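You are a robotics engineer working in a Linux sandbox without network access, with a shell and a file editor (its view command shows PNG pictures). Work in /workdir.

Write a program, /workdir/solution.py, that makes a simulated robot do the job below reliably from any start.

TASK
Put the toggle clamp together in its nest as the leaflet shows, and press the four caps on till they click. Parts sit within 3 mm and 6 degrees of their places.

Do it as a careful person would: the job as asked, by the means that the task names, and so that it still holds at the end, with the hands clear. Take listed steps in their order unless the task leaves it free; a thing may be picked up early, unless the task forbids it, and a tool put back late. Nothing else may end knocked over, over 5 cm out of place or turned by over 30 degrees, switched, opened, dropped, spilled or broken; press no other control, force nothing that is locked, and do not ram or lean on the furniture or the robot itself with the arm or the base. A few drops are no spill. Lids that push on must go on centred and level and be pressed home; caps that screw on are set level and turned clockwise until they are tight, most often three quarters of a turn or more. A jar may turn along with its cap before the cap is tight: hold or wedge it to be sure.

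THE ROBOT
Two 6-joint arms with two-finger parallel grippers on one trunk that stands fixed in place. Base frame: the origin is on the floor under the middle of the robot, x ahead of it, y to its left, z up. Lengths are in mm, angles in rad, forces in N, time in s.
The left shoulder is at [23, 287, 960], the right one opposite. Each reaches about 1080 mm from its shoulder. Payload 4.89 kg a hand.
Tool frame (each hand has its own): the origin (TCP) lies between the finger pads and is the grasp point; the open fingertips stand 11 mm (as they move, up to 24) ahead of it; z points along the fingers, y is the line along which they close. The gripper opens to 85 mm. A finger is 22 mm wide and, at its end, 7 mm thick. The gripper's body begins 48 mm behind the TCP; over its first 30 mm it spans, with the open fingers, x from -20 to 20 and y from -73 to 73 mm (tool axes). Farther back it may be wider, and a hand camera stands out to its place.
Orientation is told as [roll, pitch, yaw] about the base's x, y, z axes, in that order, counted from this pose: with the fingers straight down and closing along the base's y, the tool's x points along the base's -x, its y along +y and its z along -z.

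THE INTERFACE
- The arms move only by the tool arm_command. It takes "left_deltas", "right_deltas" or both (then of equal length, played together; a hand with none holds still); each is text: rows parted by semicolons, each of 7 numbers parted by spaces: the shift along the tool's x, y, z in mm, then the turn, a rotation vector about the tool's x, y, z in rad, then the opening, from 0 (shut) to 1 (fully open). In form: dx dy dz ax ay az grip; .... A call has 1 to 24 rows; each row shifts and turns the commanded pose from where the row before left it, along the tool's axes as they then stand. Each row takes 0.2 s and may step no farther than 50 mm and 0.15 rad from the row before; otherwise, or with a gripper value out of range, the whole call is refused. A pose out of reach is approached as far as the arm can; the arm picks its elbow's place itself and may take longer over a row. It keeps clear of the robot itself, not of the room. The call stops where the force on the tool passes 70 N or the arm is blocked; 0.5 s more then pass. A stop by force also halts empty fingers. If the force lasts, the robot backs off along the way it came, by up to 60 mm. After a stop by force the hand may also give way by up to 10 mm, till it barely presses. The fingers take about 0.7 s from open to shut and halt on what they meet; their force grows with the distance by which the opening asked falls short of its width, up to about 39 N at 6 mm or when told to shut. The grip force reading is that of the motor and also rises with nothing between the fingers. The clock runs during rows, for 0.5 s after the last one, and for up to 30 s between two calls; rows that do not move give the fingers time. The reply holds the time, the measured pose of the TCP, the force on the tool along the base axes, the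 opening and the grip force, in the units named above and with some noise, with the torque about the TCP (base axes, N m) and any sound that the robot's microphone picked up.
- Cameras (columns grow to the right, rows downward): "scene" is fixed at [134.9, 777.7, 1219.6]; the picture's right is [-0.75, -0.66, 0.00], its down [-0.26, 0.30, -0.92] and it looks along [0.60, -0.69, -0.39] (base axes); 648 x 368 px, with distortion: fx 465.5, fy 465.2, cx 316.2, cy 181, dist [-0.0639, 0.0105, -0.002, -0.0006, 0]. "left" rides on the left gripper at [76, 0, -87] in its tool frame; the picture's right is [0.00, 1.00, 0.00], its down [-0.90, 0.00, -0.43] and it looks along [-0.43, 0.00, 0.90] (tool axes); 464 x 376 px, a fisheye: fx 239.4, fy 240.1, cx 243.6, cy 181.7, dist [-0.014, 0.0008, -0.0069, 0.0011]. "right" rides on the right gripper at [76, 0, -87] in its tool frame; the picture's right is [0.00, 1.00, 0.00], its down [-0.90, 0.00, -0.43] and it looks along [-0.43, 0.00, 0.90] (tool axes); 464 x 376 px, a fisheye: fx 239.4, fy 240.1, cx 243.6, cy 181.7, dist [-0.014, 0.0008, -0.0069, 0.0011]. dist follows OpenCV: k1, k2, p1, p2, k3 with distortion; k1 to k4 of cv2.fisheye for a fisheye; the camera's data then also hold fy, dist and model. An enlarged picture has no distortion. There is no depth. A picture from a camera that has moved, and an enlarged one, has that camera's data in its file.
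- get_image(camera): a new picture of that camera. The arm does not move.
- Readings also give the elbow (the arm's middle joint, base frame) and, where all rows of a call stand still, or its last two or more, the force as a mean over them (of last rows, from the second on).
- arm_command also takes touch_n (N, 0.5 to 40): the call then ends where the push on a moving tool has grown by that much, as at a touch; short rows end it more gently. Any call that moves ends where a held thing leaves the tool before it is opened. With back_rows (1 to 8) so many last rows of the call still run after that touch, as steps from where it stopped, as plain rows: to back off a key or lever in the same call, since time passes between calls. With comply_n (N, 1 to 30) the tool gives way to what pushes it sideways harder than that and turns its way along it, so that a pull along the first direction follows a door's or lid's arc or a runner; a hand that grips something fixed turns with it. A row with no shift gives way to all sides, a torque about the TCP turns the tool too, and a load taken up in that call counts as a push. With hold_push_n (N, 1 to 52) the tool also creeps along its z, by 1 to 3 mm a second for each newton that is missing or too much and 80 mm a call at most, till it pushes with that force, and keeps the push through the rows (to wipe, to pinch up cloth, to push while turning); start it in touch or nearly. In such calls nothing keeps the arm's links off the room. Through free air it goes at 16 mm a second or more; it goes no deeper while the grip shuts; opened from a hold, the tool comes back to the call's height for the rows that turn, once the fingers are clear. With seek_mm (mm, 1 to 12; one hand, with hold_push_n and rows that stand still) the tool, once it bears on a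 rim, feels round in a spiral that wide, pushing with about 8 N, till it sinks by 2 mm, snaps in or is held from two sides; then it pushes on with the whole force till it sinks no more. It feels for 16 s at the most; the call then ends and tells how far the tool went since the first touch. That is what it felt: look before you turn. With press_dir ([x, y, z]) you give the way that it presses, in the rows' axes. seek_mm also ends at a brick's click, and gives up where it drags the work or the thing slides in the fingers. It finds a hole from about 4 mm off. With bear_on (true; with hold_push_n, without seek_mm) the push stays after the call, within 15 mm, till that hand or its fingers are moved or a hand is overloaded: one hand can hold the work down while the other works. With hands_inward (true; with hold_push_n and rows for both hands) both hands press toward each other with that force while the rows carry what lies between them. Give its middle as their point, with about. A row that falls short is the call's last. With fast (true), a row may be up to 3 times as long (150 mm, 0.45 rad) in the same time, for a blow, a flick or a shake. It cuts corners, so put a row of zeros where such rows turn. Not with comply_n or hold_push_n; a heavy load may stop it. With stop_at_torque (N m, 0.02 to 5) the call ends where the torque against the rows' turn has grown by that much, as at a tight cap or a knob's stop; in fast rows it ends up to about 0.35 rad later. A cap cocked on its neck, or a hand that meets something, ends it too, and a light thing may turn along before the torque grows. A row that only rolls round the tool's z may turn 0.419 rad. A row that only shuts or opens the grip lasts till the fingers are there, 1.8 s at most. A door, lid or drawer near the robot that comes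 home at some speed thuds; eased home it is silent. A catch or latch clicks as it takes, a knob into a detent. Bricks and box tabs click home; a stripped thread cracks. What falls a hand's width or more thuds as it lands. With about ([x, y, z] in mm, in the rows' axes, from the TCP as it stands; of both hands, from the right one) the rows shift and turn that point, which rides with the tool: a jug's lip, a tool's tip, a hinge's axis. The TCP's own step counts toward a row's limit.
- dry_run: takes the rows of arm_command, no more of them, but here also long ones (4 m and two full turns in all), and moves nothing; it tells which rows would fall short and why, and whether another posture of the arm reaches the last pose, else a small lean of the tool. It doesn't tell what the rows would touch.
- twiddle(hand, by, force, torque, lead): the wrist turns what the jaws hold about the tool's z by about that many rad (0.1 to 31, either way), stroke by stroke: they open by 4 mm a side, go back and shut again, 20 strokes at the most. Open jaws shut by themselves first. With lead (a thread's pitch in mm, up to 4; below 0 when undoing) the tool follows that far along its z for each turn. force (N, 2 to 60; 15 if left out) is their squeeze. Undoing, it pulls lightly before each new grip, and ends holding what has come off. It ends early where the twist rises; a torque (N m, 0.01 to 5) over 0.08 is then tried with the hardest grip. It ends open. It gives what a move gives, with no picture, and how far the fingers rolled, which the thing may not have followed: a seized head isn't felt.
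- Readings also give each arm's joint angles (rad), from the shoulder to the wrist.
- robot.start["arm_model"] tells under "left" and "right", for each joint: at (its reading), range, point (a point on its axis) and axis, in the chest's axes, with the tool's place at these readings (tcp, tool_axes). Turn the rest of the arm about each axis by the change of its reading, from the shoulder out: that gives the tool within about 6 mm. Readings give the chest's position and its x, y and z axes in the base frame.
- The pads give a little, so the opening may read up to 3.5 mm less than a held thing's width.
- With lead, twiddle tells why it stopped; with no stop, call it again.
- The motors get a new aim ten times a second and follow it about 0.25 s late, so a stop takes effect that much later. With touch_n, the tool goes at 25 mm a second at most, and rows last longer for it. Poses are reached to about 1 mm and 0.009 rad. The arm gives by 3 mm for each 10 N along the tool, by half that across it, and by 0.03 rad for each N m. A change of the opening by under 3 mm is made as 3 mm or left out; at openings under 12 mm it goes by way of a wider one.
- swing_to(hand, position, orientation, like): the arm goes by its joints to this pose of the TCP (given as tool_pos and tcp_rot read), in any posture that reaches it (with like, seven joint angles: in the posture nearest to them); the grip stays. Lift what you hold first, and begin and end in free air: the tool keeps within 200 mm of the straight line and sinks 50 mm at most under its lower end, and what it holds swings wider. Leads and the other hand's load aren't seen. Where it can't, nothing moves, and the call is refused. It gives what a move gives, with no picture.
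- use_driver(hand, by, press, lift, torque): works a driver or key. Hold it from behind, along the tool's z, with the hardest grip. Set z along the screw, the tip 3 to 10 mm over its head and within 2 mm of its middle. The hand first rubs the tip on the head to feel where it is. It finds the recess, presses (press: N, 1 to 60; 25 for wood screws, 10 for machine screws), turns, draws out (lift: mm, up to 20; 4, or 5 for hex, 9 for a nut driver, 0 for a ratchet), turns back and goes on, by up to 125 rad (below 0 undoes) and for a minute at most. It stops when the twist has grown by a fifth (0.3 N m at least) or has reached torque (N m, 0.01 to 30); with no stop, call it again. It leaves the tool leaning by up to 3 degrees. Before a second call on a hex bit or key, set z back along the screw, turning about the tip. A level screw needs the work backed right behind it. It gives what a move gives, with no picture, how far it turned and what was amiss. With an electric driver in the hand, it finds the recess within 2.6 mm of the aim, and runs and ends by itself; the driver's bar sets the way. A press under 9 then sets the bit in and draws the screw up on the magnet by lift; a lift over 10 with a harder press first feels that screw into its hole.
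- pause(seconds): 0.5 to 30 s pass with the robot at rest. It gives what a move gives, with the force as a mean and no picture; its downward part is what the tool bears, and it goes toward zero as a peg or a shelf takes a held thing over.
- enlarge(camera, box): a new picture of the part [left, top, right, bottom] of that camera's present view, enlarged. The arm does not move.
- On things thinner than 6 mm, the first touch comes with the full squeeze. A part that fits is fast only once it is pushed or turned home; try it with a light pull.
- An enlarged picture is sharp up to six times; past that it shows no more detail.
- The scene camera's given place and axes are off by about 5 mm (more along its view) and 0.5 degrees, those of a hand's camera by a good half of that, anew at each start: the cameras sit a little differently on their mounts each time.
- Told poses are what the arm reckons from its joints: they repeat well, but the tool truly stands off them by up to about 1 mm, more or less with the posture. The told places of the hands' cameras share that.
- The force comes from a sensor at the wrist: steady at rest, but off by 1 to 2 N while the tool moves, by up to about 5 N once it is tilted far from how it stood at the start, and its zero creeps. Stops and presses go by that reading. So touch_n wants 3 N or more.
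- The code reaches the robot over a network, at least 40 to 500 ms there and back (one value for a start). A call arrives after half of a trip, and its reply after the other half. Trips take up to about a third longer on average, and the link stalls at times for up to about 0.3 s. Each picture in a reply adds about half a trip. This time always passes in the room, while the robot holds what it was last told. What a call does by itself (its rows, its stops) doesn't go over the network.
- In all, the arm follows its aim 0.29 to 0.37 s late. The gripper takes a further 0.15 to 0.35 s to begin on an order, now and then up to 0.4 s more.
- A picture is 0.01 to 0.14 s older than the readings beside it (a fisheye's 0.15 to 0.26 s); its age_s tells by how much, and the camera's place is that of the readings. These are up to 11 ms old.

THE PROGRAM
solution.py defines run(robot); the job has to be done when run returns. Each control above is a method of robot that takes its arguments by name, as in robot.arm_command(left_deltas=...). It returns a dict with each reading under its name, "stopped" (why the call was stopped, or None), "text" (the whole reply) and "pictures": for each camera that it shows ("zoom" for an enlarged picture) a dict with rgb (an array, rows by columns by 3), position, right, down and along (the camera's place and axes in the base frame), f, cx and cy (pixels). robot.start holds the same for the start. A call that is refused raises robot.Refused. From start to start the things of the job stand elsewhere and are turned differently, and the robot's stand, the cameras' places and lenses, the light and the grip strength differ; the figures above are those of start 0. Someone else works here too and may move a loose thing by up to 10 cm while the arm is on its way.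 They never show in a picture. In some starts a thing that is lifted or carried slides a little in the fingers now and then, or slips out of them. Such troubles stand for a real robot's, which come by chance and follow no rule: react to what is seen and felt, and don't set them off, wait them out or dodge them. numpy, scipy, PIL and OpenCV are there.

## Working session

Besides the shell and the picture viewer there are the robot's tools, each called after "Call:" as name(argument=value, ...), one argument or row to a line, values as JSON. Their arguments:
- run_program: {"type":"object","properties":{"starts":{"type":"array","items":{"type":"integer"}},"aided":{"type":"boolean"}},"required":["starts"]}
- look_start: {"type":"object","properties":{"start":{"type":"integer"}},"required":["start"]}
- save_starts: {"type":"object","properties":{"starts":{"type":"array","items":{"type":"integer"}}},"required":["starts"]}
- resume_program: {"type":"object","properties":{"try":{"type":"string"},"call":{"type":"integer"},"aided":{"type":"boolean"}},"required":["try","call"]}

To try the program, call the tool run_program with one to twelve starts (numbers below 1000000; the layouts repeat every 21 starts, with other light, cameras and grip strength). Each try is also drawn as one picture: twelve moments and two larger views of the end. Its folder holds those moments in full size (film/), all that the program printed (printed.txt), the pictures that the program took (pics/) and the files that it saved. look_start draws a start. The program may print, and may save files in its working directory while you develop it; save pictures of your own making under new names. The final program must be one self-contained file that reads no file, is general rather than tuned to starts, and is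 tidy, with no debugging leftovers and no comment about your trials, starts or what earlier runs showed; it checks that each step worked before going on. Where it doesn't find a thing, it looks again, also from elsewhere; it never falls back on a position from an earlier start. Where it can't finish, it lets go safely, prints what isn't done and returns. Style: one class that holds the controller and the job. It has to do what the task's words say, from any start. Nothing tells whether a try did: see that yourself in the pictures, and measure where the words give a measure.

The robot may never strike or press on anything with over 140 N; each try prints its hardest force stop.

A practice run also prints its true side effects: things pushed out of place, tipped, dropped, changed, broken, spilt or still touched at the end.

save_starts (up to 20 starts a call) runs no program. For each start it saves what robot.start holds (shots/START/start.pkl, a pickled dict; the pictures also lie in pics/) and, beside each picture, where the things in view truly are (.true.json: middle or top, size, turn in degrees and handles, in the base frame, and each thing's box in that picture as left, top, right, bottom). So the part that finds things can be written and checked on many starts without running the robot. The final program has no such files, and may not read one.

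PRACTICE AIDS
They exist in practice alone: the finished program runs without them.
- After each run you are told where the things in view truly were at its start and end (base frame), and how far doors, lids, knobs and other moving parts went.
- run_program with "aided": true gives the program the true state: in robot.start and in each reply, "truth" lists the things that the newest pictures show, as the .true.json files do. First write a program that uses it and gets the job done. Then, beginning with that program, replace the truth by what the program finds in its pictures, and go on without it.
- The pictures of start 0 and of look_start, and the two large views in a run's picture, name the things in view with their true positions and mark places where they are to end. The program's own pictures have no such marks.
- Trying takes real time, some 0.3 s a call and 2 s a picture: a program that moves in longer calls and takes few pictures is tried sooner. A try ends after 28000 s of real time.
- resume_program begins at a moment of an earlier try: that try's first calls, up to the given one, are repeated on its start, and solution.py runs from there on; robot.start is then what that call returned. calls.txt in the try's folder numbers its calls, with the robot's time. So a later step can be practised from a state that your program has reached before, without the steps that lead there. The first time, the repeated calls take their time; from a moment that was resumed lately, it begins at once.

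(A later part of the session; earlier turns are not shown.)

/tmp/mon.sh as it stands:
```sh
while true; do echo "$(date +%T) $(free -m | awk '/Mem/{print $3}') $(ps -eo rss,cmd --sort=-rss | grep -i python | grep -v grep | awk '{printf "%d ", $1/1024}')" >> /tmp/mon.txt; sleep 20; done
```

View /tmp/m.png

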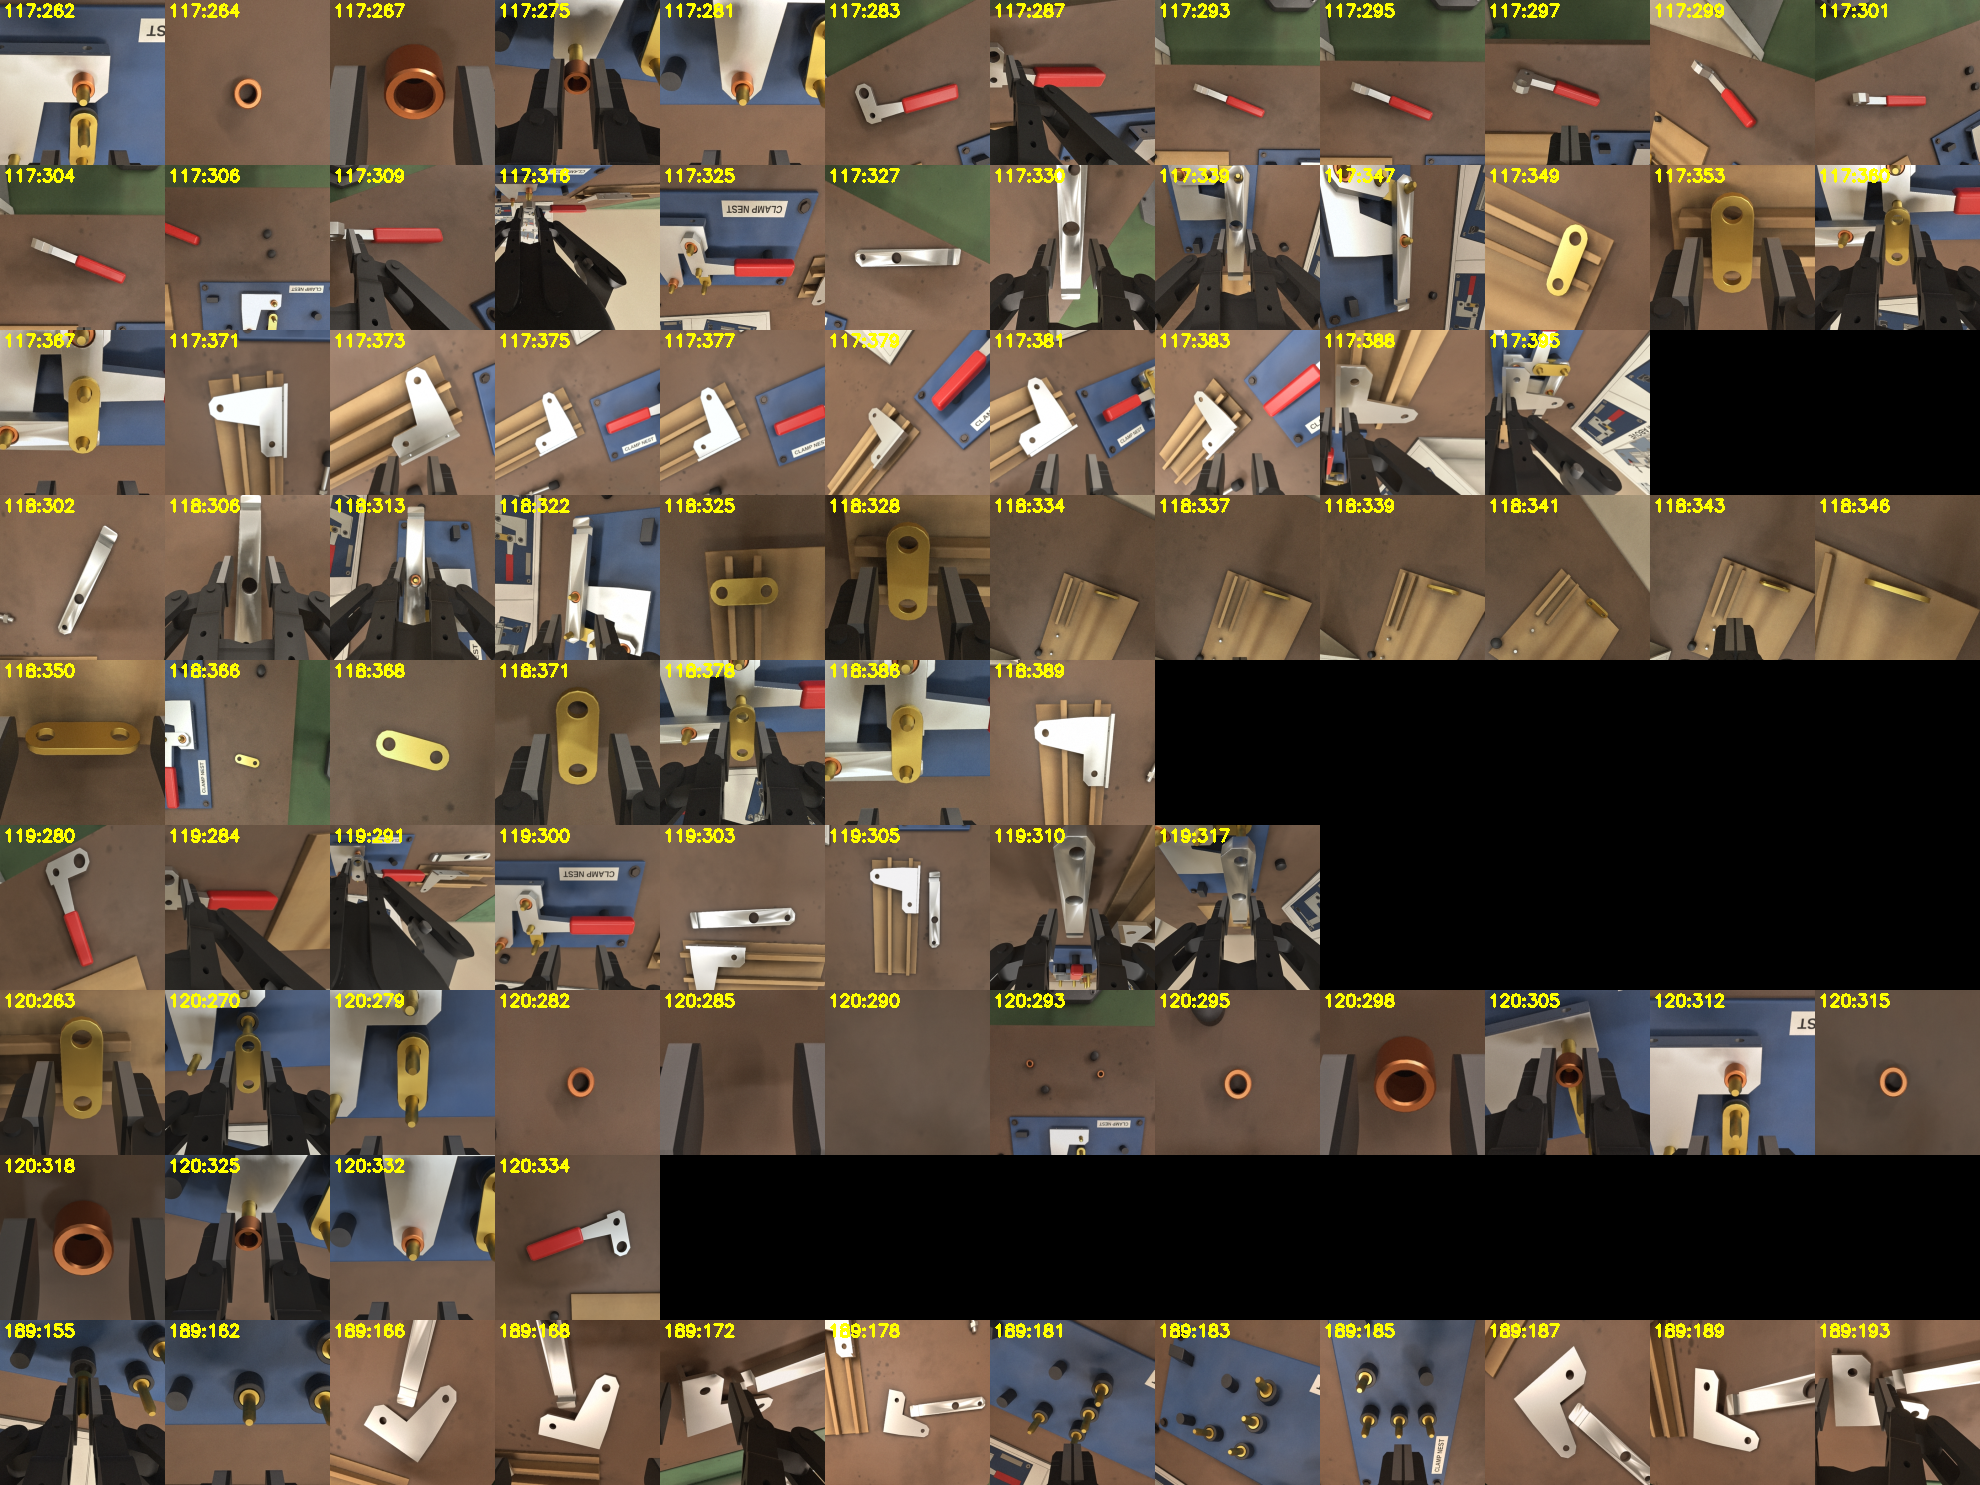

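View /tmp/m2.png

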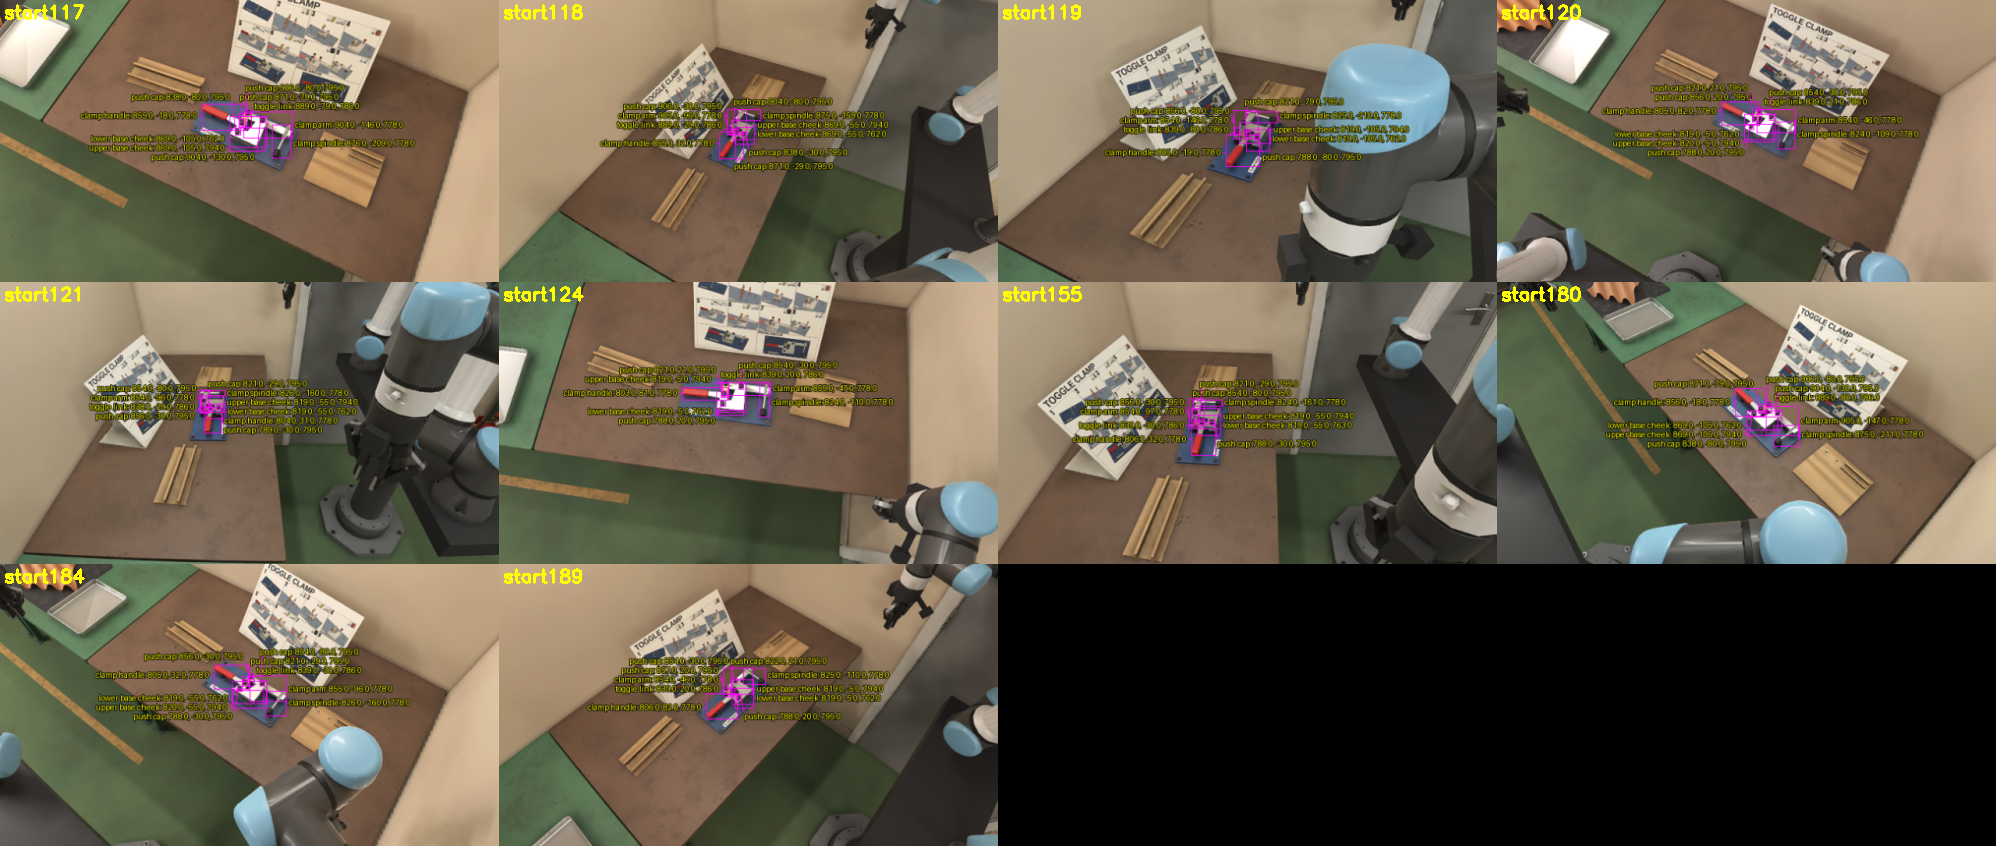

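```bash
cd /workdir; pkill -f mon.sh; cmp solution.py runs/025_start180/solution.py && echo "same as last run"; python -m py_compile solution.py && echo compiles; grep -c "^class " solution.py; grep -n -i "trial\b\|start [0-9]\|debug\|truth\|open(\|pickle\|TODO" solution.py; tail -5 solution.py
```

```text
same as last run
compiles
1
1797:                    trial = shifted(tool, offset * goal[:3, 2])
1799:                    self.slide(hand, shifted(trial, (entry + 1) * UP), 1)
1800:                    self.slide(hand, shifted(trial, -UP), 0.6, touch_n=3)
        print(f"Not done: {', '.join(undone)}." if undone else "The clamp is assembled and its four caps have clicked.")


def run(robot):
    ClampAssembler(robot).run()
```

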